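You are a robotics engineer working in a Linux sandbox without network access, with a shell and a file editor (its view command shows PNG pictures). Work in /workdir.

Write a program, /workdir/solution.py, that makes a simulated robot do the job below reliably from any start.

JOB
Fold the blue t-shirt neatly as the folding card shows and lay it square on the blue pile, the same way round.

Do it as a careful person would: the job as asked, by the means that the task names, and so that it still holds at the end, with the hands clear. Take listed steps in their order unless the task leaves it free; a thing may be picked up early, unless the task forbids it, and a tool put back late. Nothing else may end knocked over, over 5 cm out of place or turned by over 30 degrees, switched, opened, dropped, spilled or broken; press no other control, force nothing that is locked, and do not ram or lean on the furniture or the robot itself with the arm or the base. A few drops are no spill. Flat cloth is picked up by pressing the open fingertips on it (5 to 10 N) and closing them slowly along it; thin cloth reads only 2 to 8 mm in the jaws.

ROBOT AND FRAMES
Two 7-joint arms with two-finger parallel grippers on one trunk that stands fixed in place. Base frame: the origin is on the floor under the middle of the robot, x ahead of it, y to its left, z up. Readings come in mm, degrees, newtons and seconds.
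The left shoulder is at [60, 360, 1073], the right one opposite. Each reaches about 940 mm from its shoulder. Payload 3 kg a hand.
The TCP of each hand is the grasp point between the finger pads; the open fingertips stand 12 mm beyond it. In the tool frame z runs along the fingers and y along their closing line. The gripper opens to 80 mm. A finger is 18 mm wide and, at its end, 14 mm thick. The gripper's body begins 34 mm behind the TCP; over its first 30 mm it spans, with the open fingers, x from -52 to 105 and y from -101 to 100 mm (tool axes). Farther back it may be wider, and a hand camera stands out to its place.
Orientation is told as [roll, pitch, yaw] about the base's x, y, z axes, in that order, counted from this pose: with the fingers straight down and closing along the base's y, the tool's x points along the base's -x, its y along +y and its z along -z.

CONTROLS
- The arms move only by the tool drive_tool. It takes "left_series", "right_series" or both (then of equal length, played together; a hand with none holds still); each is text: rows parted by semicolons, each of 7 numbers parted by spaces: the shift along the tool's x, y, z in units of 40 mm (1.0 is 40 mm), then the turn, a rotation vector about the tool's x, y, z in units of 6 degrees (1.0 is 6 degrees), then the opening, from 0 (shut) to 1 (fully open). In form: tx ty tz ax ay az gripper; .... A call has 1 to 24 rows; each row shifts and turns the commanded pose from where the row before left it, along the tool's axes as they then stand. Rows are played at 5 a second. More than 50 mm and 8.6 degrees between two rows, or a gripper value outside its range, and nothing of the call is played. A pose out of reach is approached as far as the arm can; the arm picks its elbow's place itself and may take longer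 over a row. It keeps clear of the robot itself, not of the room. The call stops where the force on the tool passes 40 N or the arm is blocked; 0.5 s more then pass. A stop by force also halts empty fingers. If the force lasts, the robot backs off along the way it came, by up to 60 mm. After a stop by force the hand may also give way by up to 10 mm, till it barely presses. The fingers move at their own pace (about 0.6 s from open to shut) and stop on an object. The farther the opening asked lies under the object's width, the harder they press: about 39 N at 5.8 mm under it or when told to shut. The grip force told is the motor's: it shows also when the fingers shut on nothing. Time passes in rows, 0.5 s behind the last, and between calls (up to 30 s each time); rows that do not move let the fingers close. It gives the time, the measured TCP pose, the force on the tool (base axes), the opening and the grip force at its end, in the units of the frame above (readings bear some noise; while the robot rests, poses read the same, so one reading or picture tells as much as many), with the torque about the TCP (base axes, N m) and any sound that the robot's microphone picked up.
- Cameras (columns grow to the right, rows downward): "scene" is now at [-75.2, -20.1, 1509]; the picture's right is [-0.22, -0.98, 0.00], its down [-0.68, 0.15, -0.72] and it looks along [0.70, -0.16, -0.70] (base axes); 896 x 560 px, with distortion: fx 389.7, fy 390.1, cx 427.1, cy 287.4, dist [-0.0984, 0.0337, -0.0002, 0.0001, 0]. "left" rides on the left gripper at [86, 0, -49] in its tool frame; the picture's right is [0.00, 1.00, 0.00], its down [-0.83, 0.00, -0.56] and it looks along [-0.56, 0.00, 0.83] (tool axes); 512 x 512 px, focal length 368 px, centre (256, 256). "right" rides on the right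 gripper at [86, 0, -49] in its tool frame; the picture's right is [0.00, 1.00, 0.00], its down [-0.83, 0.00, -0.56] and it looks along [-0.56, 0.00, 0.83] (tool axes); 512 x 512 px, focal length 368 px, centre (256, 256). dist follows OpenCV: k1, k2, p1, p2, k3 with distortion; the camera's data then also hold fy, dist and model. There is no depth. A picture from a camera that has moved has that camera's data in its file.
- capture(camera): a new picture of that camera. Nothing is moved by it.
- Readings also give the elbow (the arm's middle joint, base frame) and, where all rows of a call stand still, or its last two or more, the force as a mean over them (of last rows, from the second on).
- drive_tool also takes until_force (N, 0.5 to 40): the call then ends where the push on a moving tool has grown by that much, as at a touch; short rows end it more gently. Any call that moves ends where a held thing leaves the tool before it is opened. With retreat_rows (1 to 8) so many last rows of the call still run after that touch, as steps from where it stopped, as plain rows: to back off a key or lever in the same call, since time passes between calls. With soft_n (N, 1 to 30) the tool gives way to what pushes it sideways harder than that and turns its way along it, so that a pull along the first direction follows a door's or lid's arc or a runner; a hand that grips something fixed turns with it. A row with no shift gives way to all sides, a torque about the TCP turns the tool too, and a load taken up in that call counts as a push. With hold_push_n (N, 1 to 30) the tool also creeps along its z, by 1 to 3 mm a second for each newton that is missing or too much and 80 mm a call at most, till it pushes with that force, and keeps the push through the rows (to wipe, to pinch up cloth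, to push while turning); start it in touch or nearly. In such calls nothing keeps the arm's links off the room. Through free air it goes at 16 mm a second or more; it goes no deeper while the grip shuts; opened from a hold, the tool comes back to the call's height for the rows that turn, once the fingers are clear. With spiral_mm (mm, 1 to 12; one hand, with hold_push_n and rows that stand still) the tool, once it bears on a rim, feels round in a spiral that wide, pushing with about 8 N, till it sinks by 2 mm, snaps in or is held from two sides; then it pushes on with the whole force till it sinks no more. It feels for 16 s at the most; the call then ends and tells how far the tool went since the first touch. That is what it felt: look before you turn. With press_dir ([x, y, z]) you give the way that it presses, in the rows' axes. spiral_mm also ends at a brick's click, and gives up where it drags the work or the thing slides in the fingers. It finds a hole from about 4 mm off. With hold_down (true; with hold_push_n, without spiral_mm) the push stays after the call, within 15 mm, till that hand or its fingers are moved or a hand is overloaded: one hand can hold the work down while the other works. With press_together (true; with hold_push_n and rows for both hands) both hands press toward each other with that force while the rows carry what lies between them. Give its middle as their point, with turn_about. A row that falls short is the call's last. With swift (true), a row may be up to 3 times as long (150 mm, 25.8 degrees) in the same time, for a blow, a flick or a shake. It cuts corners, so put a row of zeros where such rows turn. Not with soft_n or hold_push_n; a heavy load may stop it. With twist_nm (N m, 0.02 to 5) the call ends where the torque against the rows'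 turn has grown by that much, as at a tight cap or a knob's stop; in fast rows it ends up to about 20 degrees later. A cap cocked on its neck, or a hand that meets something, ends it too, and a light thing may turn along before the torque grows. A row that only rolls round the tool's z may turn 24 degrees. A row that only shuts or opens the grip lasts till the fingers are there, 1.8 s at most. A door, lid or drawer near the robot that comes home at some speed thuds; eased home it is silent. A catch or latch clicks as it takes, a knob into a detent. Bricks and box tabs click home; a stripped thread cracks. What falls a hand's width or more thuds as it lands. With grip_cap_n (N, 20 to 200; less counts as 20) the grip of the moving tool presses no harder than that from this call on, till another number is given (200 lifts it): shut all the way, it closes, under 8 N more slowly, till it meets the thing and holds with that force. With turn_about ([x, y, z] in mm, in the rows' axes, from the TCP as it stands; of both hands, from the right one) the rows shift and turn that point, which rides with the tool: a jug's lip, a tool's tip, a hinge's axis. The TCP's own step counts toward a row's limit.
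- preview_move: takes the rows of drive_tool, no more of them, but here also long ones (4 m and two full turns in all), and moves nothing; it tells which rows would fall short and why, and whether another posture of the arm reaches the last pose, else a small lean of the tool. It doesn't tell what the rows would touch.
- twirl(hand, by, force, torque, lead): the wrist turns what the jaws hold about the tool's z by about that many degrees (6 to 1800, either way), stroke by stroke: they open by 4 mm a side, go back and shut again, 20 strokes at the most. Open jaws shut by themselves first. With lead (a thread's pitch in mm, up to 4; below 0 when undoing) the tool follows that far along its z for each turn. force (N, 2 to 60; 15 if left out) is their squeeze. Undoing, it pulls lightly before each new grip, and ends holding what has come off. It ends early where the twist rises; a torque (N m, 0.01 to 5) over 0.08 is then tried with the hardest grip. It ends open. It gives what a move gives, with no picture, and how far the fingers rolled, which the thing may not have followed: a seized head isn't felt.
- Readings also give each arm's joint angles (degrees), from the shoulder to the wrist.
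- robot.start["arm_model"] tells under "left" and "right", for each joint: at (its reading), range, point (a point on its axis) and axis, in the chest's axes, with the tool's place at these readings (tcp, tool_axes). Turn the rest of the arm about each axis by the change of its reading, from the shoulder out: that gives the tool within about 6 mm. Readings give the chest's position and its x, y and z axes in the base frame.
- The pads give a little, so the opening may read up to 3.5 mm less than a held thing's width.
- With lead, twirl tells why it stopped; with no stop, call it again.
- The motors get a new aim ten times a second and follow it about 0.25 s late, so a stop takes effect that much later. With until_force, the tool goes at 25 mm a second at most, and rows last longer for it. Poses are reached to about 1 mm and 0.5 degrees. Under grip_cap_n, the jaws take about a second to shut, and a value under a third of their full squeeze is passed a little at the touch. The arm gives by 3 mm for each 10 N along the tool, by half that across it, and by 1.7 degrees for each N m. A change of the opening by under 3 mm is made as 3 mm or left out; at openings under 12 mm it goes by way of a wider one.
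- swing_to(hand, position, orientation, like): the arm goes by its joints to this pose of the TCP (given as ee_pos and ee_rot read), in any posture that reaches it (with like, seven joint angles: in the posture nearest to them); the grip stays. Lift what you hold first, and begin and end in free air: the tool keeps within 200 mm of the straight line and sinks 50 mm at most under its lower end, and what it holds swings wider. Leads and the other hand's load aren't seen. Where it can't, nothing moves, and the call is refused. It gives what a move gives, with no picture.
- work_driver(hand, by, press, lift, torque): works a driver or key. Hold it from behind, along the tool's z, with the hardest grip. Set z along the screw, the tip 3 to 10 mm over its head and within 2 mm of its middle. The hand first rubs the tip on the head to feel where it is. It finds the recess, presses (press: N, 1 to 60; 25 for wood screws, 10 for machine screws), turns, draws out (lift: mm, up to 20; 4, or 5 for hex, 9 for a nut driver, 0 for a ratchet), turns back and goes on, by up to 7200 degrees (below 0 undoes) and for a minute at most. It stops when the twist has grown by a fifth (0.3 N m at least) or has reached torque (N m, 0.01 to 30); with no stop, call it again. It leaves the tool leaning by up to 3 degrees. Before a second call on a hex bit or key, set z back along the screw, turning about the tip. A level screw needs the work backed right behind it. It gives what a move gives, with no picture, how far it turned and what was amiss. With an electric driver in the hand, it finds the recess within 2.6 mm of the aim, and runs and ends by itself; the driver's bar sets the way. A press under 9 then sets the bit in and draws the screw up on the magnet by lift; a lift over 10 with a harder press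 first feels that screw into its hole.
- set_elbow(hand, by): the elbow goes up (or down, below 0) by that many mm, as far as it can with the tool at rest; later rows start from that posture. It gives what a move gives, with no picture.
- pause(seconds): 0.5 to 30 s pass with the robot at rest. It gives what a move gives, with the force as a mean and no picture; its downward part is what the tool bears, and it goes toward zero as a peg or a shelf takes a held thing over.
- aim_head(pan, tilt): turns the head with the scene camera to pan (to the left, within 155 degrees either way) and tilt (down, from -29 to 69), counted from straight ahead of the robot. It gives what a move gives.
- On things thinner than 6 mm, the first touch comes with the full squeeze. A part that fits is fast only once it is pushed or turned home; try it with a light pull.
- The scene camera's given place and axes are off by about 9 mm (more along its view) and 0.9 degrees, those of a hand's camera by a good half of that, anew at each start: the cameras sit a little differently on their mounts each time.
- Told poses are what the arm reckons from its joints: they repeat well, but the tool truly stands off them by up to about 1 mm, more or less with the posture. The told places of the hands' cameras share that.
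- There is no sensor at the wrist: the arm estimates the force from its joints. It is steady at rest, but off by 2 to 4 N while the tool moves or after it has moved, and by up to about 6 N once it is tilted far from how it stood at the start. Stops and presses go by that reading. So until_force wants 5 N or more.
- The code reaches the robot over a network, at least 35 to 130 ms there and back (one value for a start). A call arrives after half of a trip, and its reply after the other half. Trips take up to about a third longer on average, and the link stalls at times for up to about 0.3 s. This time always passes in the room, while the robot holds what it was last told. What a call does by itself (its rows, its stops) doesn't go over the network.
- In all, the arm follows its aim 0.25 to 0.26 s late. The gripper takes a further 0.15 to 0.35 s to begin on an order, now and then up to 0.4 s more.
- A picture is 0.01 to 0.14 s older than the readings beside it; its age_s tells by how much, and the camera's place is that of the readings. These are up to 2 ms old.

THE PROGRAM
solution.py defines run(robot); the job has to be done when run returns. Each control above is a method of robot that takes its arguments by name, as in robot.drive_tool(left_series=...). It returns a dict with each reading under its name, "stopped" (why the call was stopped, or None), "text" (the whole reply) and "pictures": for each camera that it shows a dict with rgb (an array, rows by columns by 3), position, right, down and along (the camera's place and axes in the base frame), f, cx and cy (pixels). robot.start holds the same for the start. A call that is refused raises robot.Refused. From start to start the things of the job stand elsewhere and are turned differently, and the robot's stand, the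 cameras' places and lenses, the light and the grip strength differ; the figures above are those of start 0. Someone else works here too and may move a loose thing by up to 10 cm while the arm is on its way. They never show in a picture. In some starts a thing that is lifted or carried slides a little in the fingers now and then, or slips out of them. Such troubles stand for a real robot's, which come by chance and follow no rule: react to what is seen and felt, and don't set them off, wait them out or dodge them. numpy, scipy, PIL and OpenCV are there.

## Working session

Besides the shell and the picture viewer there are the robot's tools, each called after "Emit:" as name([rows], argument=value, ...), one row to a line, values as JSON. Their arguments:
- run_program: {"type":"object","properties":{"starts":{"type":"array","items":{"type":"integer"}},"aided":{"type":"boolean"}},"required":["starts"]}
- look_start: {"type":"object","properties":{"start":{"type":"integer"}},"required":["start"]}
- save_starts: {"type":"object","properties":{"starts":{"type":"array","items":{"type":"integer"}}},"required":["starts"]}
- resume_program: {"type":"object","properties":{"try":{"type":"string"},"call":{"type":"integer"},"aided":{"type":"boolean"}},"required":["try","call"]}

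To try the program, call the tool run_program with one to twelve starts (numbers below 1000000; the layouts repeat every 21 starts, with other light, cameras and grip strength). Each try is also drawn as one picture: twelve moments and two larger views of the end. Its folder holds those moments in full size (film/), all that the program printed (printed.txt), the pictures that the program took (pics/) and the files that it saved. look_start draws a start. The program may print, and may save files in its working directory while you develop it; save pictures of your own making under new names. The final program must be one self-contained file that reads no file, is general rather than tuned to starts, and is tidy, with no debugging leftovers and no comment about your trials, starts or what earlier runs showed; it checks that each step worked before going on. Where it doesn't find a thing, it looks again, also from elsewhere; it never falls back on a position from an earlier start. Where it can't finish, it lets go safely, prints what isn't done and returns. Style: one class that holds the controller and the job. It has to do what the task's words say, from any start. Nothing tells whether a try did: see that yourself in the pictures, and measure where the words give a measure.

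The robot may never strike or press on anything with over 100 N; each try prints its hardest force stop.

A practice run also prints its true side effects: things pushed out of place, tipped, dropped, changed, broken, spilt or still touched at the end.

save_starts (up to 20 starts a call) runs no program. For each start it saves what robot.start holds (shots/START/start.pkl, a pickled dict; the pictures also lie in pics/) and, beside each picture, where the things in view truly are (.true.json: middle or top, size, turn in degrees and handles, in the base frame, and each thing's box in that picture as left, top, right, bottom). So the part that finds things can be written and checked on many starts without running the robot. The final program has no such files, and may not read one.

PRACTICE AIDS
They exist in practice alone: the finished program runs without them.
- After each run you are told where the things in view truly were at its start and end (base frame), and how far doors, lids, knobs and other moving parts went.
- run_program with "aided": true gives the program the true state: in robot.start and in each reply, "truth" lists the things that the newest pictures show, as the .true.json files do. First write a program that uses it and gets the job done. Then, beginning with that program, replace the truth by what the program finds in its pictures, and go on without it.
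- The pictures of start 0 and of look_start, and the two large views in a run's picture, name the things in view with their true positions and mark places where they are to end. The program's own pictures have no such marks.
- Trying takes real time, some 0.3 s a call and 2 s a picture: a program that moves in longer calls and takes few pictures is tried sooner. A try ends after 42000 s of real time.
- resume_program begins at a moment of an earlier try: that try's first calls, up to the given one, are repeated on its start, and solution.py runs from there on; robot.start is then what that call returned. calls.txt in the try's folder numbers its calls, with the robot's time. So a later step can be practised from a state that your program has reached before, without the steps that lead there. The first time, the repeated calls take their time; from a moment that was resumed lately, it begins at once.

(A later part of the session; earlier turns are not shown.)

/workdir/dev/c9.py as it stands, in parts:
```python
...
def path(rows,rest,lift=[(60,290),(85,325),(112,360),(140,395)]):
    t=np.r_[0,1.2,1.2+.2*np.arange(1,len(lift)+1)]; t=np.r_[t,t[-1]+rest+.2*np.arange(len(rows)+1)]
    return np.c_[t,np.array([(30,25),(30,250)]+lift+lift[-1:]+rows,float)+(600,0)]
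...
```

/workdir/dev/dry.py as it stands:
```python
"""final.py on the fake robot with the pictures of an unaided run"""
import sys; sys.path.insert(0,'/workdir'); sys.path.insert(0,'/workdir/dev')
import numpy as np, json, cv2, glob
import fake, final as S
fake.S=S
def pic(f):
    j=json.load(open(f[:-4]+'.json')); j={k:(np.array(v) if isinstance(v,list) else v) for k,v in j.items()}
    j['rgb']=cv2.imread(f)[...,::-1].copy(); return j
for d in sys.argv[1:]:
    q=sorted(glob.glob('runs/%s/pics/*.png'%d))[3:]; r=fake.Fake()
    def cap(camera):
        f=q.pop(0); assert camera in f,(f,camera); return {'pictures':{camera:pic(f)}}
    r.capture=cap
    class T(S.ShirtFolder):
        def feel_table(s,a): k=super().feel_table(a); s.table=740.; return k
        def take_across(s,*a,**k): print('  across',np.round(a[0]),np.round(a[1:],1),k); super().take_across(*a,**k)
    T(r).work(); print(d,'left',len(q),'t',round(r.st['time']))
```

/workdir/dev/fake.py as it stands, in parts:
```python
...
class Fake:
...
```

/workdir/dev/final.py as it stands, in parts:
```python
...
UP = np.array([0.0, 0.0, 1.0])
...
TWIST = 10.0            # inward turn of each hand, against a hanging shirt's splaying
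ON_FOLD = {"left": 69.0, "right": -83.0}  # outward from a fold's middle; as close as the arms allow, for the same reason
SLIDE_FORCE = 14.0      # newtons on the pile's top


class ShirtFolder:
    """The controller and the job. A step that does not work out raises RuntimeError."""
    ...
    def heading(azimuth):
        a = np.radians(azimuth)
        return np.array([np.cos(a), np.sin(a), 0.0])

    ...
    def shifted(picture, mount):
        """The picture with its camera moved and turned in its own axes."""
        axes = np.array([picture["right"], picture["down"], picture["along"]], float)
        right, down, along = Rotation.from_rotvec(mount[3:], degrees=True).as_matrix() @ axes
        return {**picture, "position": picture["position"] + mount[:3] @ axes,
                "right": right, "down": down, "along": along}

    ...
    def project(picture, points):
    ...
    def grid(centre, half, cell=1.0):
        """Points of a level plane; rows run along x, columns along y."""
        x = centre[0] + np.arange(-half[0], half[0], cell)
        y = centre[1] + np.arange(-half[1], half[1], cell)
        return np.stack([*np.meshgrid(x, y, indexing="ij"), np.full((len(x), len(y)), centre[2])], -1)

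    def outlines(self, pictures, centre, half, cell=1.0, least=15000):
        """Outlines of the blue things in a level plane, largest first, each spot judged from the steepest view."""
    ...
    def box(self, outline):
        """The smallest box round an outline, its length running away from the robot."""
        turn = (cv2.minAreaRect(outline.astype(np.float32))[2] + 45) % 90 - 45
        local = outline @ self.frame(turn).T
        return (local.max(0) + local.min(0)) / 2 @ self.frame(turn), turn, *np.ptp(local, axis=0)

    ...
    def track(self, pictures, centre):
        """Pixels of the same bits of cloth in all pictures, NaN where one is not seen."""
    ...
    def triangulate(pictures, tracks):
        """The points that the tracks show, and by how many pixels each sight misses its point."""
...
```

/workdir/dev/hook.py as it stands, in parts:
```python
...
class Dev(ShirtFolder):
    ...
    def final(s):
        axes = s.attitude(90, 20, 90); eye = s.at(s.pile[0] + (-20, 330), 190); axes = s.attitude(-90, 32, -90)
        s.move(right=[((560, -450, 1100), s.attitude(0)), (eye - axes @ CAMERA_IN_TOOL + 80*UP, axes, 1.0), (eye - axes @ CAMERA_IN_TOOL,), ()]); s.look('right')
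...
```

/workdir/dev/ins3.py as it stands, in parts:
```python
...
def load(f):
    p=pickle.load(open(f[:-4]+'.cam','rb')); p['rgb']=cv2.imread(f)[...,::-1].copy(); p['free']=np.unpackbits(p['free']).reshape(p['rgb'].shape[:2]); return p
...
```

```bash
cd /workdir; python - <<'E'
s=open('dev/final.py').read()
a='''ON_FOLD = {"left": 69.0, "right": -83.0}  # outward from a fold's middle; as close as the arms allow, for the same reason
SLIDE_FORCE = 14.0      # newtons on the pile's top
'''
b='''SLIDE_FORCE = 14.0      # newtons on the pile's top
ON_FOLD = {"left": 69.0, "right": -83.0}  # each hand's place from a fold's middle, as close together as the arms allow
'''
assert a in s; open('dev/final.py','w').write(s.replace(a,b))
E
awk 'length>120' dev/final.py; python -m pyflakes dev/final.py 2>&1 | head -3; cp dev/final.py solution.py; cp dev/final.py dev/final_047.py; python dev/dry.py 045_start312
```

```text
python3.13: No module named pyflakes
  across [645.  19.] [1.6] {'thickness': 4}
  across [660.  21.] [-2.2] {'thickness': 7, 'roll': 6}
045_start312 left 0 t 199
```

Emit:
run_program(starts=[336,337,338,339,340,341,342,343,344,345,346,347])

```text
start 336: the program ran to its end; ended at 241 s after 144 calls; force stops 0; side effects: none; picture: runs/047_start336/film.png
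truly, at the start (base frame, mm): blue t-shirt middle [755.0, -169.0, 755.0], its own corners (two of the hem, then the upper outer ends) [[814.0, 105.0, 755.0], [786.0, 92.0, 742.0], [859.0, -56.0, 771.0], [624.0, -208.0, 751.0]], the middle of its top edge [786.0, -319.0, 747.0], 32% lying open
truly, at the end (base frame, mm): blue t-shirt middle [760.0, -701.0, 791.0], its own corners (two of the hem, then the upper outer ends) [[901.0, -643.0, 788.0], [880.0, -731.0, 789.0], [875.0, -740.0, 796.0], [850.0, -713.0, 802.0]], the middle of its top edge [936.0, -685.0, 781.0], 28% lying open

start 337: the program ran to its end; ended at 239 s after 147 calls; force stops 0; side effects: none; picture: runs/047_start337/film.png
truly, at the start (base frame, mm): blue t-shirt middle [750.0, -189.0, 755.0], its own corners (two of the hem, then the upper outer ends) [[829.0, 80.0, 755.0], [800.0, 69.0, 742.0], [863.0, -84.0, 771.0], [617.0, -219.0, 751.0]], the middle of its top edge [770.0, -341.0, 747.0], 32% lying open
truly, at the end (base frame, mm): blue t-shirt middle [754.0, -676.0, 790.0], its own corners (two of the hem, then the upper outer ends) [[879.0, -604.0, 787.0], [893.0, -737.0, 786.0], [862.0, -716.0, 785.0], [844.0, -694.0, 797.0]], the middle of its top edge [926.0, -664.0, 781.0], 28% lying open

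start 338: the program ran to its end; ended at 253 s after 148 calls; force stops 0; side effects: none; picture: runs/047_start338/film.png
truly, at the start (base frame, mm): blue t-shirt middle [661.0, -207.0, 755.0], its own corners (two of the hem, then the upper outer ends) [[732.0, 64.0, 755.0], [703.0, 53.0, 742.0], [770.0, -99.0, 771.0], [528.0, -241.0, 751.0]], the middle of its top edge [685.0, -358.0, 747.0], 32% lying open
truly, at the end (base frame, mm): blue t-shirt middle [709.0, -723.0, 789.0], its own corners (two of the hem, then the upper outer ends) [[831.0, -633.0, 784.0], [860.0, -781.0, 786.0], [808.0, -755.0, 787.0], [792.0, -710.0, 789.0]], the middle of its top edge [891.0, -726.0, 781.0], 31% lying open

start 339: the program ran to its end; ended at 258 s after 154 calls; force stops 0; side effects: none; picture: runs/047_start339/film.png
truly, at the start (base frame, mm): blue t-shirt middle [777.0, -188.0, 755.0], its own corners (two of the hem, then the upper outer ends) [[853.0, 82.0, 755.0], [824.0, 71.0, 742.0], [888.0, -82.0, 771.0], [644.0, -219.0, 751.0]], the middle of its top edge [799.0, -340.0, 747.0], 32% lying open
truly, at the end (base frame, mm): blue t-shirt middle [807.0, -687.0, 792.0], its own corners (two of the hem, then the upper outer ends) [[944.0, -613.0, 781.0], [914.0, -737.0, 784.0], [905.0, -743.0, 796.0], [908.0, -672.0, 794.0]], the middle of its top edge [981.0, -708.0, 753.0], 27% lying open

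start 340: the program ran to its end; ended at 256 s after 147 calls; force stops 0; side effects: none; picture: runs/047_start340/film.png
truly, at the start (base frame, mm): blue t-shirt middle [745.0, -171.0, 755.0], its own corners (two of the hem, then the upper outer ends) [[781.0, 108.0, 755.0], [754.0, 93.0, 742.0], [840.0, -49.0, 771.0], [618.0, -220.0, 751.0]], the middle of its top edge [788.0, -317.0, 747.0], 32% lying open
truly, at the end (base frame, mm): blue t-shirt middle [763.0, -700.0, 790.0], its own corners (two of the hem, then the upper outer ends) [[885.0, -636.0, 788.0], [907.0, -753.0, 784.0], [859.0, -718.0, 789.0], [846.0, -698.0, 796.0]], the middle of its top edge [938.0, -682.0, 784.0], 29% lying open

start 341: the program ran to its end; ended at 238 s after 146 calls; force stops 0; side effects: none; picture: runs/047_start341/film.png
truly, at the start (base frame, mm): blue t-shirt middle [717.0, -244.0, 755.0], its own corners (two of the hem, then the upper outer ends) [[774.0, 31.0, 755.0], [746.0, 18.0, 742.0], [821.0, -130.0, 771.0], [587.0, -285.0, 751.0]], the middle of its top edge [749.0, -394.0, 747.0], 32% lying open
truly, at the end (base frame, mm): blue t-shirt middle [699.0, -716.0, 790.0], its own corners (two of the hem, then the upper outer ends) [[821.0, -639.0, 786.0], [845.0, -790.0, 786.0], [791.0, -725.0, 783.0], [793.0, -702.0, 791.0]], the middle of its top edge [883.0, -718.0, 782.0], 30% lying open

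start 342: the program ran to its end; ended at 266 s after 152 calls; force stops 0; side effects: none; picture: runs/047_start342/film.png
truly, at the start (base frame, mm): blue t-shirt middle [779.0, -184.0, 755.0], its own corners (two of the hem, then the upper outer ends) [[844.0, 89.0, 755.0], [815.0, 77.0, 742.0], [885.0, -73.0, 771.0], [647.0, -221.0, 751.0]], the middle of its top edge [806.0, -335.0, 747.0], 32% lying open
truly, at the end (base frame, mm): blue t-shirt middle [761.0, -673.0, 789.0], its own corners (two of the hem, then the upper outer ends) [[914.0, -633.0, 784.0], [905.0, -763.0, 784.0], [894.0, -709.0, 788.0], [824.0, -681.0, 788.0]], the middle of its top edge [934.0, -673.0, 781.0], 29% lying open

start 343: the program ran to its end; ended at 253 s after 139 calls; force stops 0; side effects: none; picture: runs/047_start343/film.png
truly, at the start (base frame, mm): blue t-shirt middle [676.0, -253.0, 755.0], its own corners (two of the hem, then the upper outer ends) [[750.0, 17.0, 755.0], [721.0, 6.0, 742.0], [786.0, -146.0, 771.0], [543.0, -285.0, 751.0]], the middle of its top edge [698.0, -404.0, 747.0], 32% lying open
truly, at the end (base frame, mm): blue t-shirt middle [707.0, -705.0, 790.0], its own corners (two of the hem, then the upper outer ends) [[833.0, -635.0, 785.0], [848.0, -776.0, 784.0], [799.0, -756.0, 787.0], [797.0, -730.0, 799.0]], the middle of its top edge [891.0, -701.0, 782.0], 29% lying open

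start 344: the program ran to its end; ended at 242 s after 141 calls; force stops 0; side effects: none; picture: runs/047_start344/film.png
truly, at the start (base frame, mm): blue t-shirt middle [745.0, -171.0, 755.0], its own corners (two of the hem, then the upper outer ends) [[782.0, 107.0, 755.0], [755.0, 92.0, 742.0], [840.0, -50.0, 771.0], [618.0, -221.0, 751.0]], the middle of its top edge [788.0, -318.0, 747.0], 32% lying open
truly, at the end (base frame, mm): blue t-shirt middle [742.0, -664.0, 790.0], its own corners (two of the hem, then the upper outer ends) [[879.0, -595.0, 785.0], [888.0, -730.0, 784.0], [850.0, -666.0, 793.0], [814.0, -669.0, 798.0]], the middle of its top edge [916.0, -649.0, 781.0], 29% lying open

start 345: the program ran to its end; ended at 243 s after 141 calls; force stops 0; side effects: none; picture: runs/047_start345/film.png
truly, at the start (base frame, mm): blue t-shirt middle [729.0, -205.0, 755.0], its own corners (two of the hem, then the upper outer ends) [[778.0, 71.0, 755.0], [750.0, 57.0, 742.0], [829.0, -88.0, 771.0], [599.0, -249.0, 751.0]], the middle of its top edge [765.0, -354.0, 747.0], 32% lying open
truly, at the end (base frame, mm): blue t-shirt middle [743.0, -754.0, 790.0], its own corners (two of the hem, then the upper outer ends) [[898.0, -679.0, 784.0], [889.0, -825.0, 784.0], [839.0, -785.0, 787.0], [827.0, -773.0, 799.0]], the middle of its top edge [916.0, -743.0, 781.0], 28% lying open

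start 346: the program ran to its end; ended at 243 s after 152 calls; force stops 0; side effects: none; picture: runs/047_start346/film.png
truly, at the start (base frame, mm): blue t-shirt middle [760.0, -206.0, 755.0], its own corners (two of the hem, then the upper outer ends) [[842.0, 62.0, 755.0], [813.0, 52.0, 742.0], [874.0, -102.0, 771.0], [626.0, -234.0, 751.0]], the middle of its top edge [778.0, -358.0, 747.0], 32% lying open; folded blue t-shirt middle [710.0, -654.0, 769.0], turned -89.0 degrees; folded blue t-shirt middle [716.0, -662.0, 749.0], turned -91.0 degrees
truly, at the end (base frame, mm): blue t-shirt middle [704.0, -664.0, 791.0], its own corners (two of the hem, then the upper outer ends) [[816.0, -620.0, 784.0], [845.0, -717.0, 784.0], [799.0, -713.0, 799.0], [800.0, -664.0, 797.0]], the middle of its top edge [895.0, -663.0, 781.0], 28% lying open

start 347: the program ran to its end; ended at 243 s after 140 calls; force stops 0; side effects: none; picture: runs/047_start347/film.png
truly, at the start (base frame, mm): blue t-shirt middle [711.0, -230.0, 755.0], its own corners (two of the hem, then the upper outer ends) [[756.0, 47.0, 755.0], [729.0, 33.0, 742.0], [809.0, -112.0, 771.0], [582.0, -276.0, 751.0]], the middle of its top edge [749.0, -378.0, 747.0], 32% lying open
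truly, at the end (base frame, mm): blue t-shirt middle [743.0, -701.0, 790.0], its own corners (two of the hem, then the upper outer ends) [[866.0, -638.0, 789.0], [891.0, -760.0, 784.0], [833.0, -736.0, 785.0], [836.0, -730.0, 798.0]], the middle of its top edge [926.0, -690.0, 781.0], 29% lying open
```

```bash
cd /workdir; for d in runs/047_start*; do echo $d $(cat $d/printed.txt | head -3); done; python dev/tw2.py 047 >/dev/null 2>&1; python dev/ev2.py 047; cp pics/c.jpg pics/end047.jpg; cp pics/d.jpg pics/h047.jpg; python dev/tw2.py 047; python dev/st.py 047
```

```text
runs/047_start336
runs/047_start337
runs/047_start338
runs/047_start339
runs/047_start340
runs/047_start341
runs/047_start342
runs/047_start343
runs/047_start344
runs/047_start345
runs/047_start346
runs/047_start347
336 pile 359x288 | laid 351x278 turn  1.3 med 38 p99 53 near -173/-176 far 176 L 132/145 R 128/134 | end 355x276 turn  3.6 med 36 p99 69 near -175/-177 far 177 L 125/137 R 135/138
337 pile 354x283 | laid 354x279 turn  2.8 med 30 p99 45 near -181/-187 far 173 L 132/145 R 136/138 | end 356x281 turn  5.7 med 26 p99 35 near -174/-178 far 178 L 139/141 R 138/141
338 pile 355x284 | laid 366x301 turn  1.4 med 26 p99 39 near -175/-180 far 188 L 138/148 R 148/152 | end 363x303 turn  3.2 med 24 p99 35 near -180/-181 far 181 L 144/152 R 146/152
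339 pile 354x283 | laid 346x266 turn  0.2 med 36 p99 57 near -184/-188 far 158 L 126/132 R 128/133 | end 350x274 turn -2.0 med 30 p99 47 near -173/-175 far 175 L 132/137 R 127/137
340 pile 359x287 | laid 353x284 turn  2.4 med 38 p99 53 near -171/-173 far 184 L 131/144 R 140/142 | end 357x290 turn  7.4 med 30 p99 41 near -177/-179 far 179 L 143/145 R 139/144
341 pile 355x285 | laid 364x298 turn  1.6 med 30 p99 43 near -178/-181 far 183 L 133/144 R 145/154 | end 368x303 turn  0.0 med 24 p99 34 near -181/-184 far 184 L 138/152 R 146/152
342 pile 353x283 | laid 349x294 turn -0.6 med 30 p99 43 near -172/-175 far 174 L 128/131 R 155/163 | end 356x302 turn -0.8 med 21 p99 30 near -176/-178 far 178 L 150/151 R 140/151
343 pile 353x283 | laid 358x283 turn  1.3 med 30 p99 42 near -173/-177 far 183 L 130/142 R 136/142 | end 361x288 turn  1.2 med 25 p99 37 near -179/-180 far 180 L 135/142 R 138/144
344 pile 355x283 | laid 349x292 turn  1.4 med 30 p99 44 near -180/-183 far 168 L 130/139 R 142/152 | end 354x297 turn  3.8 med 24 p99 36 near -176/-177 far 177 L 142/148 R 135/148
345 pile 356x284 | laid 358x287 turn  2.5 med 29 p99 44 near -173/-175 far 184 L 132/143 R 140/145 | end 364x292 turn  3.2 med 22 p99 34 near -179/-182 far 182 L 141/146 R 138/146
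346 pile 355x285 | laid 361x267 turn -0.4 med 35 p99 46 near -171/-174 far 187 L 128/130 R 136/137 | end 367x272 turn  1.9 med 29 p99 37 near -181/-184 far 184 L 129/136 R 135/136
347 pile 355x284 | laid 366x284 turn  0.7 med 28 p99 42 near -178/-184 far 183 L 133/143 R 130/140 | end 366x289 turn  4.5 med 25 p99 34 near -181/-183 far 183 L 134/145 R 134/144
047_start336  at z785: 369 x 288 
047_start337  at z785: 367 x 290 
047_start338  at z785: 374 x 313 
047_start339  at z785: 367 x 288 
047_start340  at z785: 369 x 299 
047_start341  at z785: 378 x 312 
047_start342  at z785: 363 x 308 
047_start343  at z785: 375 x 298 
047_start344  at z785: 366 x 307 
047_start345  at z785: 372 x 298 
047_start346  at z785: 383 x 284 
047_start347  at z785: 378 x 298 
299.0 9.5
336 strip 264 265 255 |249| 248 260  packet 282 282 265 264  final 275 267 257 255  jut L  7 R  8  off line L  4 R  1  boxed 12  strip near [45 39 35 32 39 48] far [309 304 290 281 287 308]
337 strip 261 265 265 |264| 269 274  packet 274 285 282 274  final 277 280 272 264  jut L  6 R  3  off line L  3 R  4  boxed  3  strip near [21 17 13 14 18 24] far [282 282 278 278 287 298]
338 strip 276 275 275 |270| 267 260  packet 281 290 287 287  final 302 298 287 280  jut L  7 R  6  off line L  5 R  2  boxed  7  strip near [29 25 22 22 26 40] far [305 300 297 292 293 300]
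339 strip 260 256 259 |262| 259 250  packet 275 280 274 271  final 274 263 255 263  jut L  6 R 10  off line L 12 R  6  boxed 11  strip near [24 21 16 17 22 39] far [284 277 275 279 281 289]
340 strip 268 269 270 |273| 268 276  packet 275 286 283 277  final 290 286 274 268  jut L  8 R  3  off line L  3 R  3  boxed  6  strip near [25 22 21 24 34 45] far [293 291 291 297 302 321]
341 strip 265 266 266 |264| 265 273  packet 292 290 287 278  final 303 297 278 270  jut L 11 R  8  off line L  4 R  2  boxed 12  strip near [26 22 19 18 18 31] far [291 288 285 282 283 304]
342 strip 264 259 259 |251| 245 254  packet 282 295 277 263  final 302 294 284 266  jut L  9 R  6  off line L  2 R  4  boxed 11  strip near [31 30 22 22 31 39] far [295 289 281 273 276 293]
343 strip 270 269 270 |270| 272 268  packet 267 276 275 282  final 286 282 269 264  jut L  6 R  8  off line L  4 R  2  boxed  8  strip near [24 22 17 18 16 29] far [294 291 287 288 288 297]
344 strip 269 269 265 |259| 258 264  packet 289 287 271 273  final 295 292 271 262  jut L 11 R 10  off line L  4 R  2  boxed 14  strip near [29 27 26 29 35 44] far [298 296 291 288 293 308]
345 strip 263 262 259 |252| 251 261  packet 306 296 273 258  final 291 289 272 262  jut L  6 R  6  off line L  3 R  2  boxed  7  strip near [18 15 13 16 22 28] far [281 277 272 268 273 289]
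346 strip 259 256 261 |265| 256 249  packet 273 262 262 272  final 268 270 263 262  jut L  5 R  2  off line L  3 R  1  boxed  7  strip near [33 28 21 19 27 48] far [292 284 282 284 283 297]
347 strip 268 266 261 |259| 256 264  packet 260 263 265 269  final 288 284 261 260  jut L 11 R 10  off line L  6 R  2  boxed 10  strip near [21 17 14 14 25 36] far [289 283 275 273 281 300]
mean [266. 265. 264. 262. 260. 263. 280. 283. 275. 272. 288. 284. 270. 265.
   8.   7.   5.   3.   9.]
std  [ 5.  5.  6.  7.  8.  9. 12. 11.  8.  8. 12. 11. 10.  6.  2.  3.  2.  1.
  3.]
```

View /workdir/pics/end047.jpg

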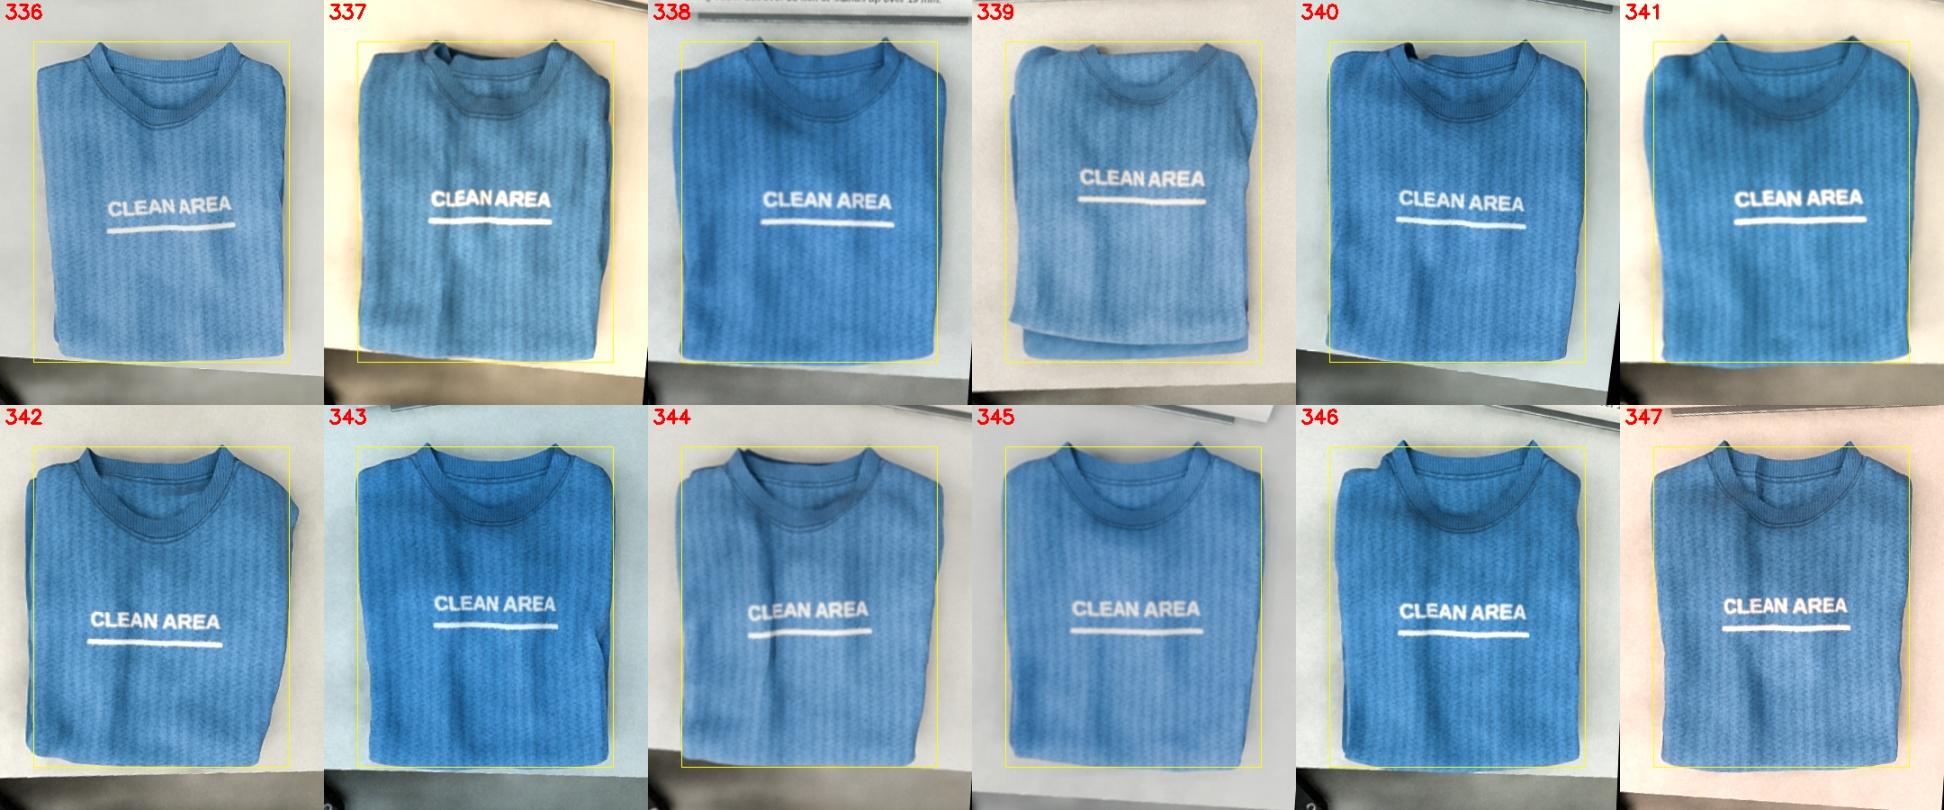

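```bash
cd /workdir; tail -42 runs/047_start339/calls.txt | cut -c1-230; ls runs/047_start339/pics/*.png | tail -12; python - <<'E'
import cv2,glob,numpy as np
fs=sorted(glob.glob('runs/047_start339/pics/*.png'))
ims=[cv2.imread(f) for f in fs[-10:][1::2]]
print(fs[-10:][1::2])
cv2.imwrite('pics/a.jpg',cv2.resize(np.hstack(ims),None,fx=.75,fy=.75))
E
```

```text
113 184.9 s drive_tool
114 185.0 s capture
115 186.6 s drive_tool
116 190.5 s drive_tool
117 191.3 s drive_tool
118 195.1 s drive_tool
119 195.8 s drive_tool
120 199.6 s drive_tool
121 200.3 s drive_tool
122 204.1 s drive_tool
123 204.8 s drive_tool
124 206.2 s drive_tool
125 208.0 s drive_tool
126 209.0 s drive_tool
127 213.2 s drive_tool
128 214.7 s drive_tool
129 216.2 s drive_tool
130 216.3 s capture
131 217.6 s drive_tool
132 217.6 s capture
133 220.0 s drive_tool
134 221.0 s drive_tool
135 223.0 s drive_tool
136 224.5 s drive_tool
137 226.3 s drive_tool
138 226.3 s capture
139 227.7 s drive_tool
140 227.7 s capture
141 229.7 s drive_tool
142 234.4 s drive_tool
143 235.3 s drive_tool
144 239.1 s drive_tool
145 239.9 s drive_tool
146 244.2 s drive_tool
147 245.8 s drive_tool
148 250.2 s drive_tool
149 251.1 s drive_tool
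150 253.6 s drive_tool
151 253.7 s capture
152 255.1 s drive_tool
153 255.2 s capture
154 258.0 s drive_tool
runs/047_start339/pics/107_right.png
runs/047_start339/pics/109_right.png
runs/047_start339/pics/113_left.png
runs/047_start339/pics/114_right.png
runs/047_start339/pics/136_right.png
runs/047_start339/pics/138_right.png
runs/047_start339/pics/156_right.png
runs/047_start339/pics/159_right.png
runs/047_start339/pics/165_right.png
runs/047_start339/pics/167_right.png
runs/047_start339/pics/180_right.png
runs/047_start339/pics/182_right.png
['runs/047_start339/pics/114_right.png', 'runs/047_start339/pics/138_right.png', 'runs/047_start339/pics/159_right.png', 'runs/047_start339/pics/167_right.png', 'runs/047_start339/pics/182_right.png']
```

View /workdir/pics/a.jpg

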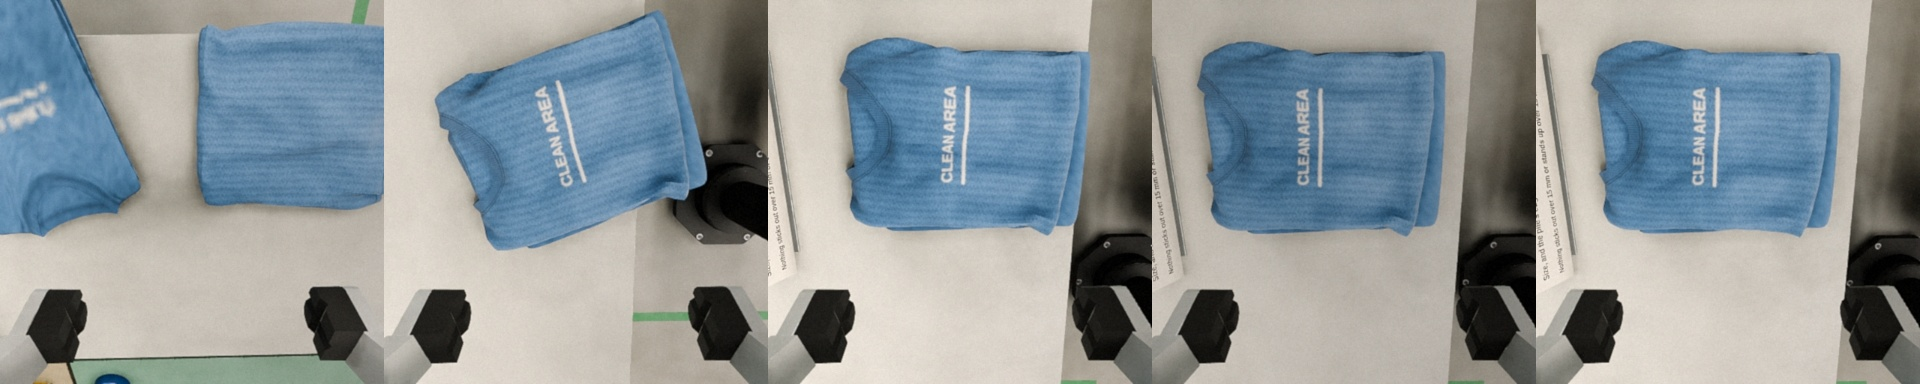

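View /workdir/pics/h047.jpg

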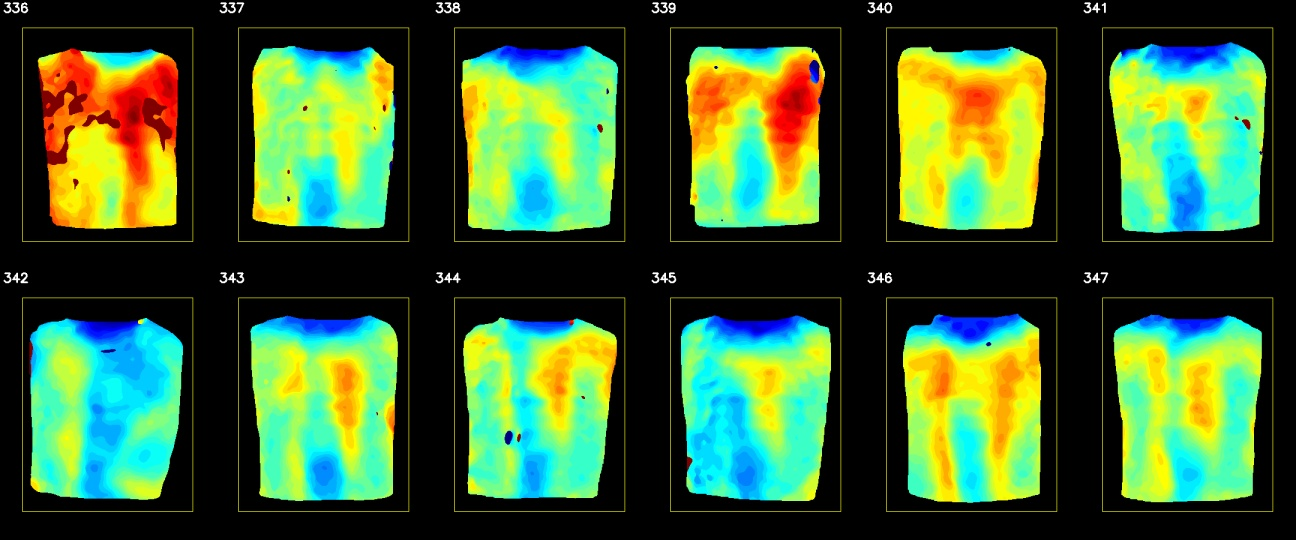

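```bash
cd /workdir; cat > dev/one.py <<'E'
import sys; sys.path.insert(0,'/workdir'); sys.path.insert(0,'/workdir/dev')
import numpy as np, os, json, cv2, glob, pickle
import fake, final as S
fake.S=S; UP=S.UP
def pic(f):
    j=json.load(open(f[:-4]+'.json')); j={k:(np.array(v) if isinstance(v,list) else v) for k,v in j.items()}
    j['rgb']=cv2.imread(f)[...,::-1].copy(); j['free']=np.ones(j['rgb'].shape[:2],np.uint8); return j
d=sys.argv[1]; fs=sorted(glob.glob(d+'/pics/*.png'))[3:]; s=S.ShirtFolder(fake.Fake()); s.mount=pickle.load(open(d+'/mount.pkl','rb')); s.table=740.
k=[i for i,f in enumerate(fs) if 'left' in f][-1]; print([os.path.basename(f) for f in fs[k-8:]])
P=lambda i:s.shifted(pic(fs[i]),s.mount['right'])
pp=[P(k-1),P(k-2)]; c=np.array([*(pp[0]['position']+(15,20,0))[:2],780.]); c[2]=np.median(s.triangulate(pp,s.track(pp,c))[0][:,2]); box=s.box(s.outlines(pp[:1],c,(270,220),least=50000)[0]); print(box,c[2])
A=np.array([s.heading(box[1]),s.heading(box[1]+90),UP]); out=[]
for i,z in ((k-1,c[2]),(k+1,c[2]),(k+3,c[2]),(k+2,c[2])):
    p=P(i); flat=s.grid((0,0,0),(260,220))@A+(*box[0],z)
    im=cv2.remap(np.ascontiguousarray(p['rgb'][...,::-1]),s.project(p,flat),None,1); im=np.ascontiguousarray(im[::-1,::-1]); cv2.rectangle(im,(220-142,260-177),(220+142,260+177),(0,255,255),1); out.append(im)
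cv2.imwrite('pics/a.jpg',np.hstack(out))
E
python dev/one.py runs/047_start339; sed -n 85,114p runs/047_start339/calls.txt | tr '\n' ';'
```

```text
['064_left.png', '065_right.png', '091_right.png', '093_right.png', '095_right.png', '097_right.png', '107_right.png', '109_right.png', '113_left.png', '114_right.png', '136_right.png', '138_right.png', '156_right.png', '159_right.png', '165_right.png', '167_right.png', '180_right.png', '182_right.png']
(array([ 684.04478916, -259.80128402]), 16.77845573425293, np.float64(354.4504733987069), np.float64(283.4372118120108)) 773.2690168583389
85 135.2 s drive_tool;86 136.2 s drive_tool;87 137.7 s drive_tool;88 137.8 s capture;89 139.5 s drive_tool;90 139.6 s capture;91 141.7 s drive_tool;92 144.1 s swing_to;93 144.1 s capture;94 144.2 s capture;95 147.4 s drive_tool;96 148.8 s drive_tool;97 149.7 s drive_tool;98 152.8 s drive_tool;99 154.3 s drive_tool;100 156.4 s drive_tool;101 157.6 s drive_tool;102 158.6 s drive_tool;103 162.6 s drive_tool;104 164.1 s drive_tool;105 167.4 s drive_tool;106 171.8 s drive_tool;107 176.6 s drive_tool;108 178.8 s drive_tool;109 180.5 s drive_tool;110 182.5 s drive_tool;111 183.8 s drive_tool;112 183.9 s capture;113 184.9 s drive_tool;114 185.0 s capture;
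```

View /workdir/pics/a.jpg

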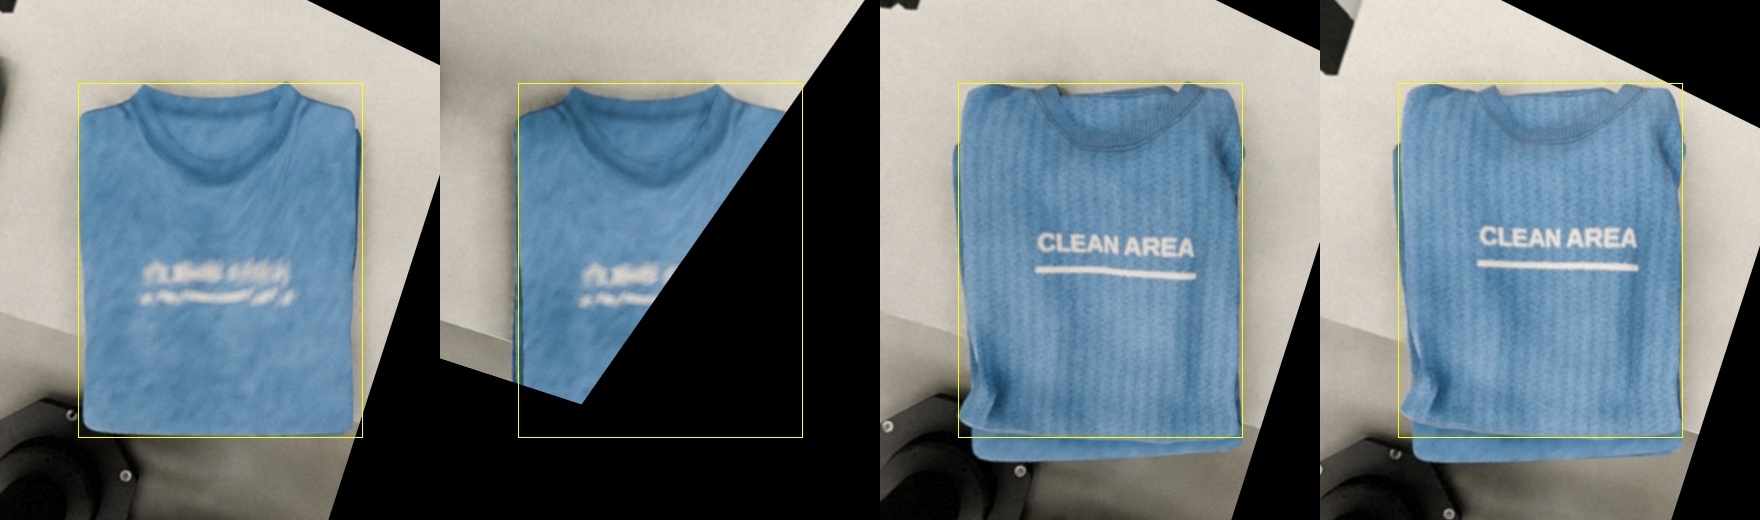

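View /workdir/runs/047_start339/film.png

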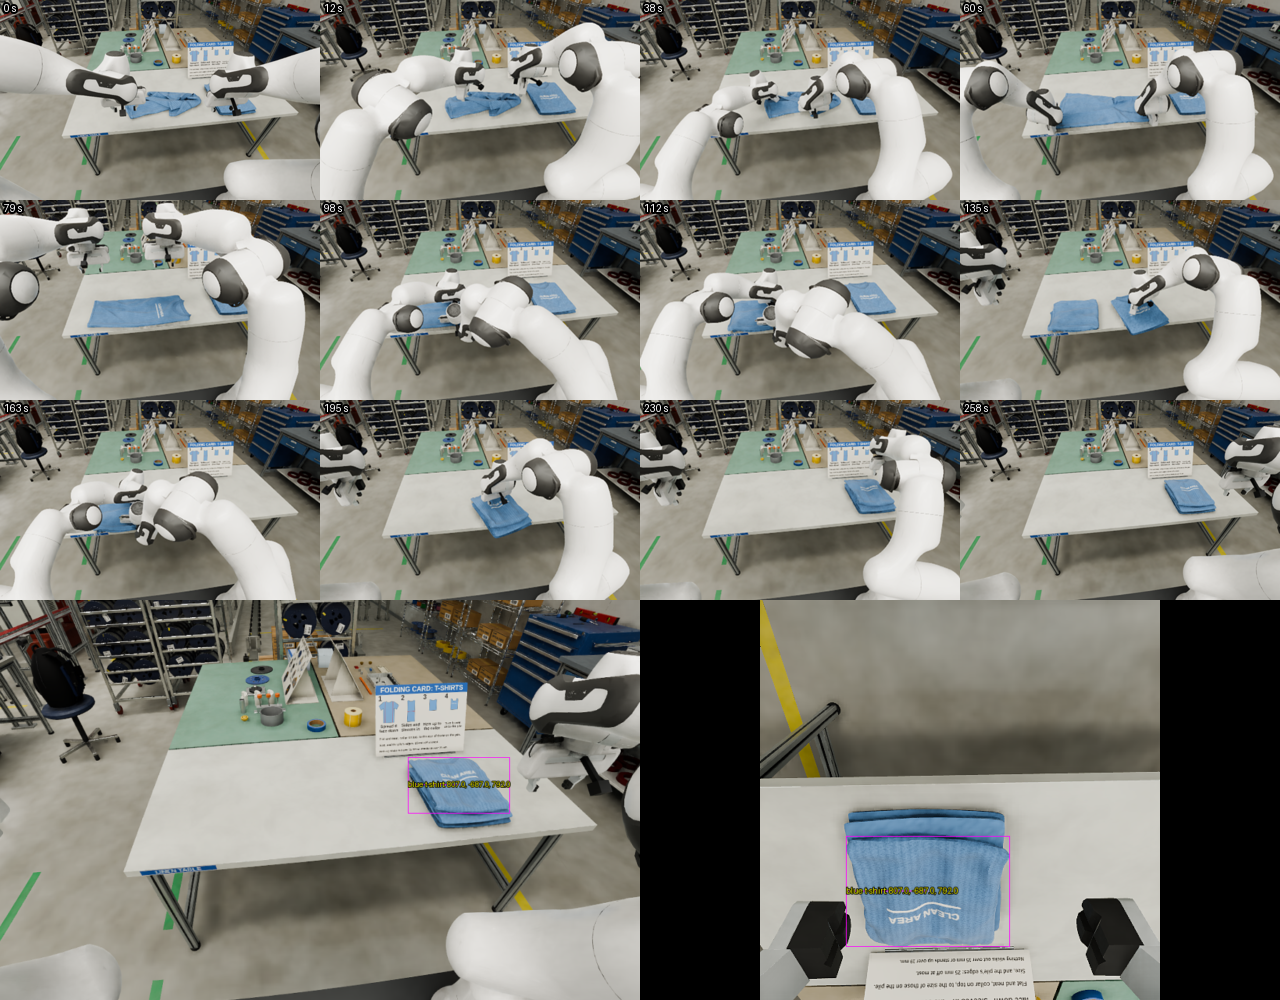

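```bash
cd /workdir
grep -h "==" runs/041_start110/log.txt | cut -c1-330; sed -n '/== fetch_pile/,/== lay_on/p' runs/041_start110/log.txt | cut -c1-260
```

```text
23 == get_ready t18.4 L[600,199,900] w80.0 R[598,-419,1034] w80.0 J[30,17,-13,124,6,40,13][2,20,-8,95,0,95,-7] own[[774,31,755],[746,18,742],[821,-130,771],[587,-285,751]] neck[749,-394,747] o0.32 top796 box[[765,-493,760],[761,46,744],[568,-5,756],[690,-499,751]] @19:53
39 == spread_and_fold t43.2 L[671,283,883] w23.7 R[796,-252,882] w24.4 J[-9,27,17,112,-11,42,-76][11,47,-4,75,4,58,-118] own[[706,304,758],[914,290,742],[651,-171,741],[807,-256,774]] neck[730,-339,742] o0.54 top779 box[[849,-328,753],[923,292,748],[585,304,751],[600,-334,754]] @20:05
53 == fold_far_side t64.8 L[785,319,881] w23.5 R[796,-299,881] w23.7 J[-5,44,11,82,-9,55,-82][15,47,-14,77,12,57,-92] own[[702,332,742],[626,333,741],[749,-180,741],[593,-213,745]] neck[648,-319,742] o0.49 top770 box[[781,-306,752],[774,334,760],[542,351,752],[536,-325,750]] @20:16
73 == fold_hem t109.2 L[732,-17,893] w51.9 R[569,-17,892] w52.3 J[18,54,18,64,-16,64,-144][55,22,-21,126,-20,16,55] own[[710,303,745],[629,317,744],[654,270,757],[641,229,745]] neck[665,314,742] o0.26 top781 box[[793,6,765],[798,316,768],[538,320,750],[534,21,754]] @20:49
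90 == fetch_pile t133.8 L[500,450,1101] w51.9 R[607,-198,1138] w80.0 J[-14,-18,2,134,1,64,-92][-8,8,33,100,-24,84,-60] own[[710,303,745],[629,317,744],[654,270,757],[641,229,745]] neck[665,314,742] o0.26 top781 box[[793,6,765],[798,316,768],[538,320,750],[534,21,754]] F[-1,-2,-2] folded blue [633,-241,769]/-65.0 folded blue [637
122 == lay_on_pile t189.7 L[499,448,1099] w52.1 R[660,-304,859] w80.0 J[-13,-18,1,134,0,64,-91][11,26,-5,116,4,38,-21] own[[688,-158,781],[749,-226,784],[690,-228,784],[691,-216,802]] neck[765,-183,781] o0.27 top820 box[[792,-300,790],[695,-57,793],[412,-198,801],[529,-423,808]] F[1,0,0] folded blue [633,-241,769]/-65.0 folded b
131 == return_pile t202.6 L[499,453,1099] w52.1 R[694,-665,1138] w80.0 J[-13,-18,1,134,0,64,-92][-18,22,-4,82,-20,69,-105] own[[797,-648,781],[826,-734,784],[771,-713,784],[777,-703,802]] neck[858,-701,781] o0.27 top819 box[[837,-820,790],[843,-556,791],[526,-575,800],[546,-829,808]] F[0,-1,-1] folded blue [714,-702,769]/-88.0 f
137 == finish t215.6 L[402,619,1100] w80.0 R[402,-620,1100] w80.0 J[-33,-22,-4,137,-2,64,-36][-24,-22,-12,137,-5,64,-33] own[[797,-648,781],[826,-734,784],[771,-713,784],[777,-703,802]] neck[858,-701,781] o0.27 top819 box[[862,-794,807],[842,-555,790],[521,-577,789],[545,-830,799]] F[0,-1,0]  @21:47
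141 == find_pile t219.8 L[401,618,1100] w80.0 R[686,-657,1138] w80.0 J[-33,-22,-4,138,-2,64,-36][-14,20,-8,86,-19,68,-105] own[[797,-648,781],[826,-734,784],[771,-713,784],[777,-703,802]] neck[858,-701,781] o0.27 top819 box[[862,-794,807],[842,-555,790],[521,-577,789],[545,-830,799]] F[-2,0,-1] folded blue [714,-702,769]/-88.0 f
143 == final t223.2 L[401,618,1100] w80.0 R[681,-467,935] w80.0 J[-33,-22,-4,138,-2,64,-36][1,24,-4,109,-40,53,113] own[[797,-648,781],[826,-734,784],[771,-713,784],[777,-703,802]] neck[858,-701,781] o0.27 top819 box[[862,-794,807],[842,-555,790],[521,-577,789],[545,-830,799]] F[-1,0,-1] folded blue [714,-702,769]/-88.0 folded b
90 == fetch_pile t133.8 L[500,450,1101] w51.9 R[607,-198,1138] w80.0 J[-14,-18,2,134,1,64,-92][-8,8,33,100,-24,84,-60] own[[710,303,745],[629,317,744],[654,270,757],[641,229,745]] neck[665,314,742] o0.26 top781 box[[793,6,765],[798,316,768],[538,320,750],[534,
   found ((([ 708.7, -707.1]), 1.3322198390960693, 353.55556849253117, 284.4579720018994), (([ 632.3, -244.5]), 24.775144577026367, 356.19945174638514, 285.51830478356806))
94 viewed t137.5 L[619,290,1120] w79.8 R[618,0,1120] w80.0 J[-10,6,18,102,-1,80,8][30,25,2,75,3,87,31] own[[710,303,745],[629,317,744],[654,270,757],[641,229,745]] neck[665,314,742] o0.26 top781 @20:51
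96 over t141.2 L[667,274,1001] w63.8 R[572,21,761] w64.0 J[-14,16,24,109,-8,56,-97][39,41,-2,113,-2,13,42] F2,0 @20:51
97 pressed t142.1 L[667,274,1001] w63.8 R[574,20,759] w64.0 J[-14,16,24,109,-8,56,-97][39,42,-2,113,-2,13,42] F2,7 @20:52
99 pinched t144.4 L[667,274,1001] w63.8 R[576,21,761] w7.8 J[-14,16,24,109,-8,56,-97][39,42,-2,113,-2,13,42] F2,10 @20:56
100 firmed t145.9 L[668,274,1001] w63.8 R[575,20,762] w7.8 J[-14,16,24,109,-8,56,-97][38,41,-2,113,-2,14,42] F2,2 @21:01
102 over t148.8 L[738,11,760] w63.8 R[570,18,766] w7.8 J[14,70,25,58,-34,62,-140][55,42,-18,119,-5,0,52] F2,-0 @21:07
103 pressed t149.8 L[738,12,757] w63.8 R[570,18,766] w7.8 J[14,70,25,58,-34,61,-140][55,42,-18,119,-5,0,52] F5,-1 @21:08
   STOP call 104 drive_tool stopped in row 3 (left hand): the held thing left the tool; the commanded pose is now the measured one
106 pinched t158.1 L[741,15,760] w8.8 R[570,18,767] w7.8 J[14,70,25,58,-34,61,-140][55,42,-18,119,-5,0,52] F8,0 @21:21
107 firmed t159.5 L[740,14,762] w7.6 R[570,18,767] w7.8 J[14,69,25,59,-34,61,-140][55,42,-18,119,-5,0,52] F3,0 @21:22
108 lifted t162.3 L[740,67,1132] w7.6 R[570,67,1131] w7.6 J[-4,45,44,54,-12,87,-155][55,7,-15,110,-6,38,50] F[-1,0,1][0,0,0] own[[713,85,856],[637,81,835],[659,93,880],[646,52,909]] neck[672,68,815] o0.06 top1164 @21:26
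109 carried t165.8 L[677,-130,1179] w7.3 R[745,-285,1180] w7.3 J[25,32,26,69,-43,61,-13][14,25,-20,71,33,87,-121] own[[683,-172,906],[699,-246,881],[685,-223,928],[729,-208,959]] neck[693,-205,868] o0.07 top1211 @21:31
110 laid t169.3 L[469,-230,816] w7.6 R[533,-386,814] w7.6 J[35,52,28,86,-44,50,14][11,20,-18,136,55,39,-169] own[[688,-159,782],[749,-227,789],[698,-225,785],[692,-217,812]] neck[766,-185,783] o0.25 top847 @21:35
111 opened t170.7 L[470,-228,816] w52.1 R[533,-385,813] w52.1 J[35,51,28,86,-44,50,14][11,20,-18,136,55,40,-168] own[[688,-158,781],[749,-227,788],[698,-224,785],[693,-217,812]] neck[766,-185,782] o0.26 top837 @21:37
   found (([737.9,  13.5]), ([575.1,  19.7]), -2.167062140761295, 269.0, 22.3336826578053)
119 patted t184.2 L[500,448,1100] w52.1 R[704,-139,849] w80.0 J[-13,-18,1,134,0,65,-92][21,39,-3,96,2,46,-8] own[[688,-158,781],[749,-226,785],[697,-225,785],[692,-213,805]] neck[764,-183,781] o0.27 top820 @21:41
121 patted t188.8 L[499,448,1100] w52.1 R[659,-303,849] w80.0 J[-13,-18,1,134,0,65,-91][10,28,-5,116,4,36,-22] own[[688,-158,781],[749,-226,784],[690,-228,784],[691,-216,802]] neck[765,-183,781] o0.27 top820 @21:43
122 == lay_on_pile t189.7 L[499,448,1099] w52.1 R[660,-304,859] w80.0 J[-13,-18,1,134,0,64,-91][11,26,-5,116,4,38,-21] own[[688,-158,781],[749,-226,784],[690,-228,784],[691,-216,802]] neck[765,-183,781] o0.27 top820 box[[792,-300,790],[695,-57,793],[412,-198,8
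```

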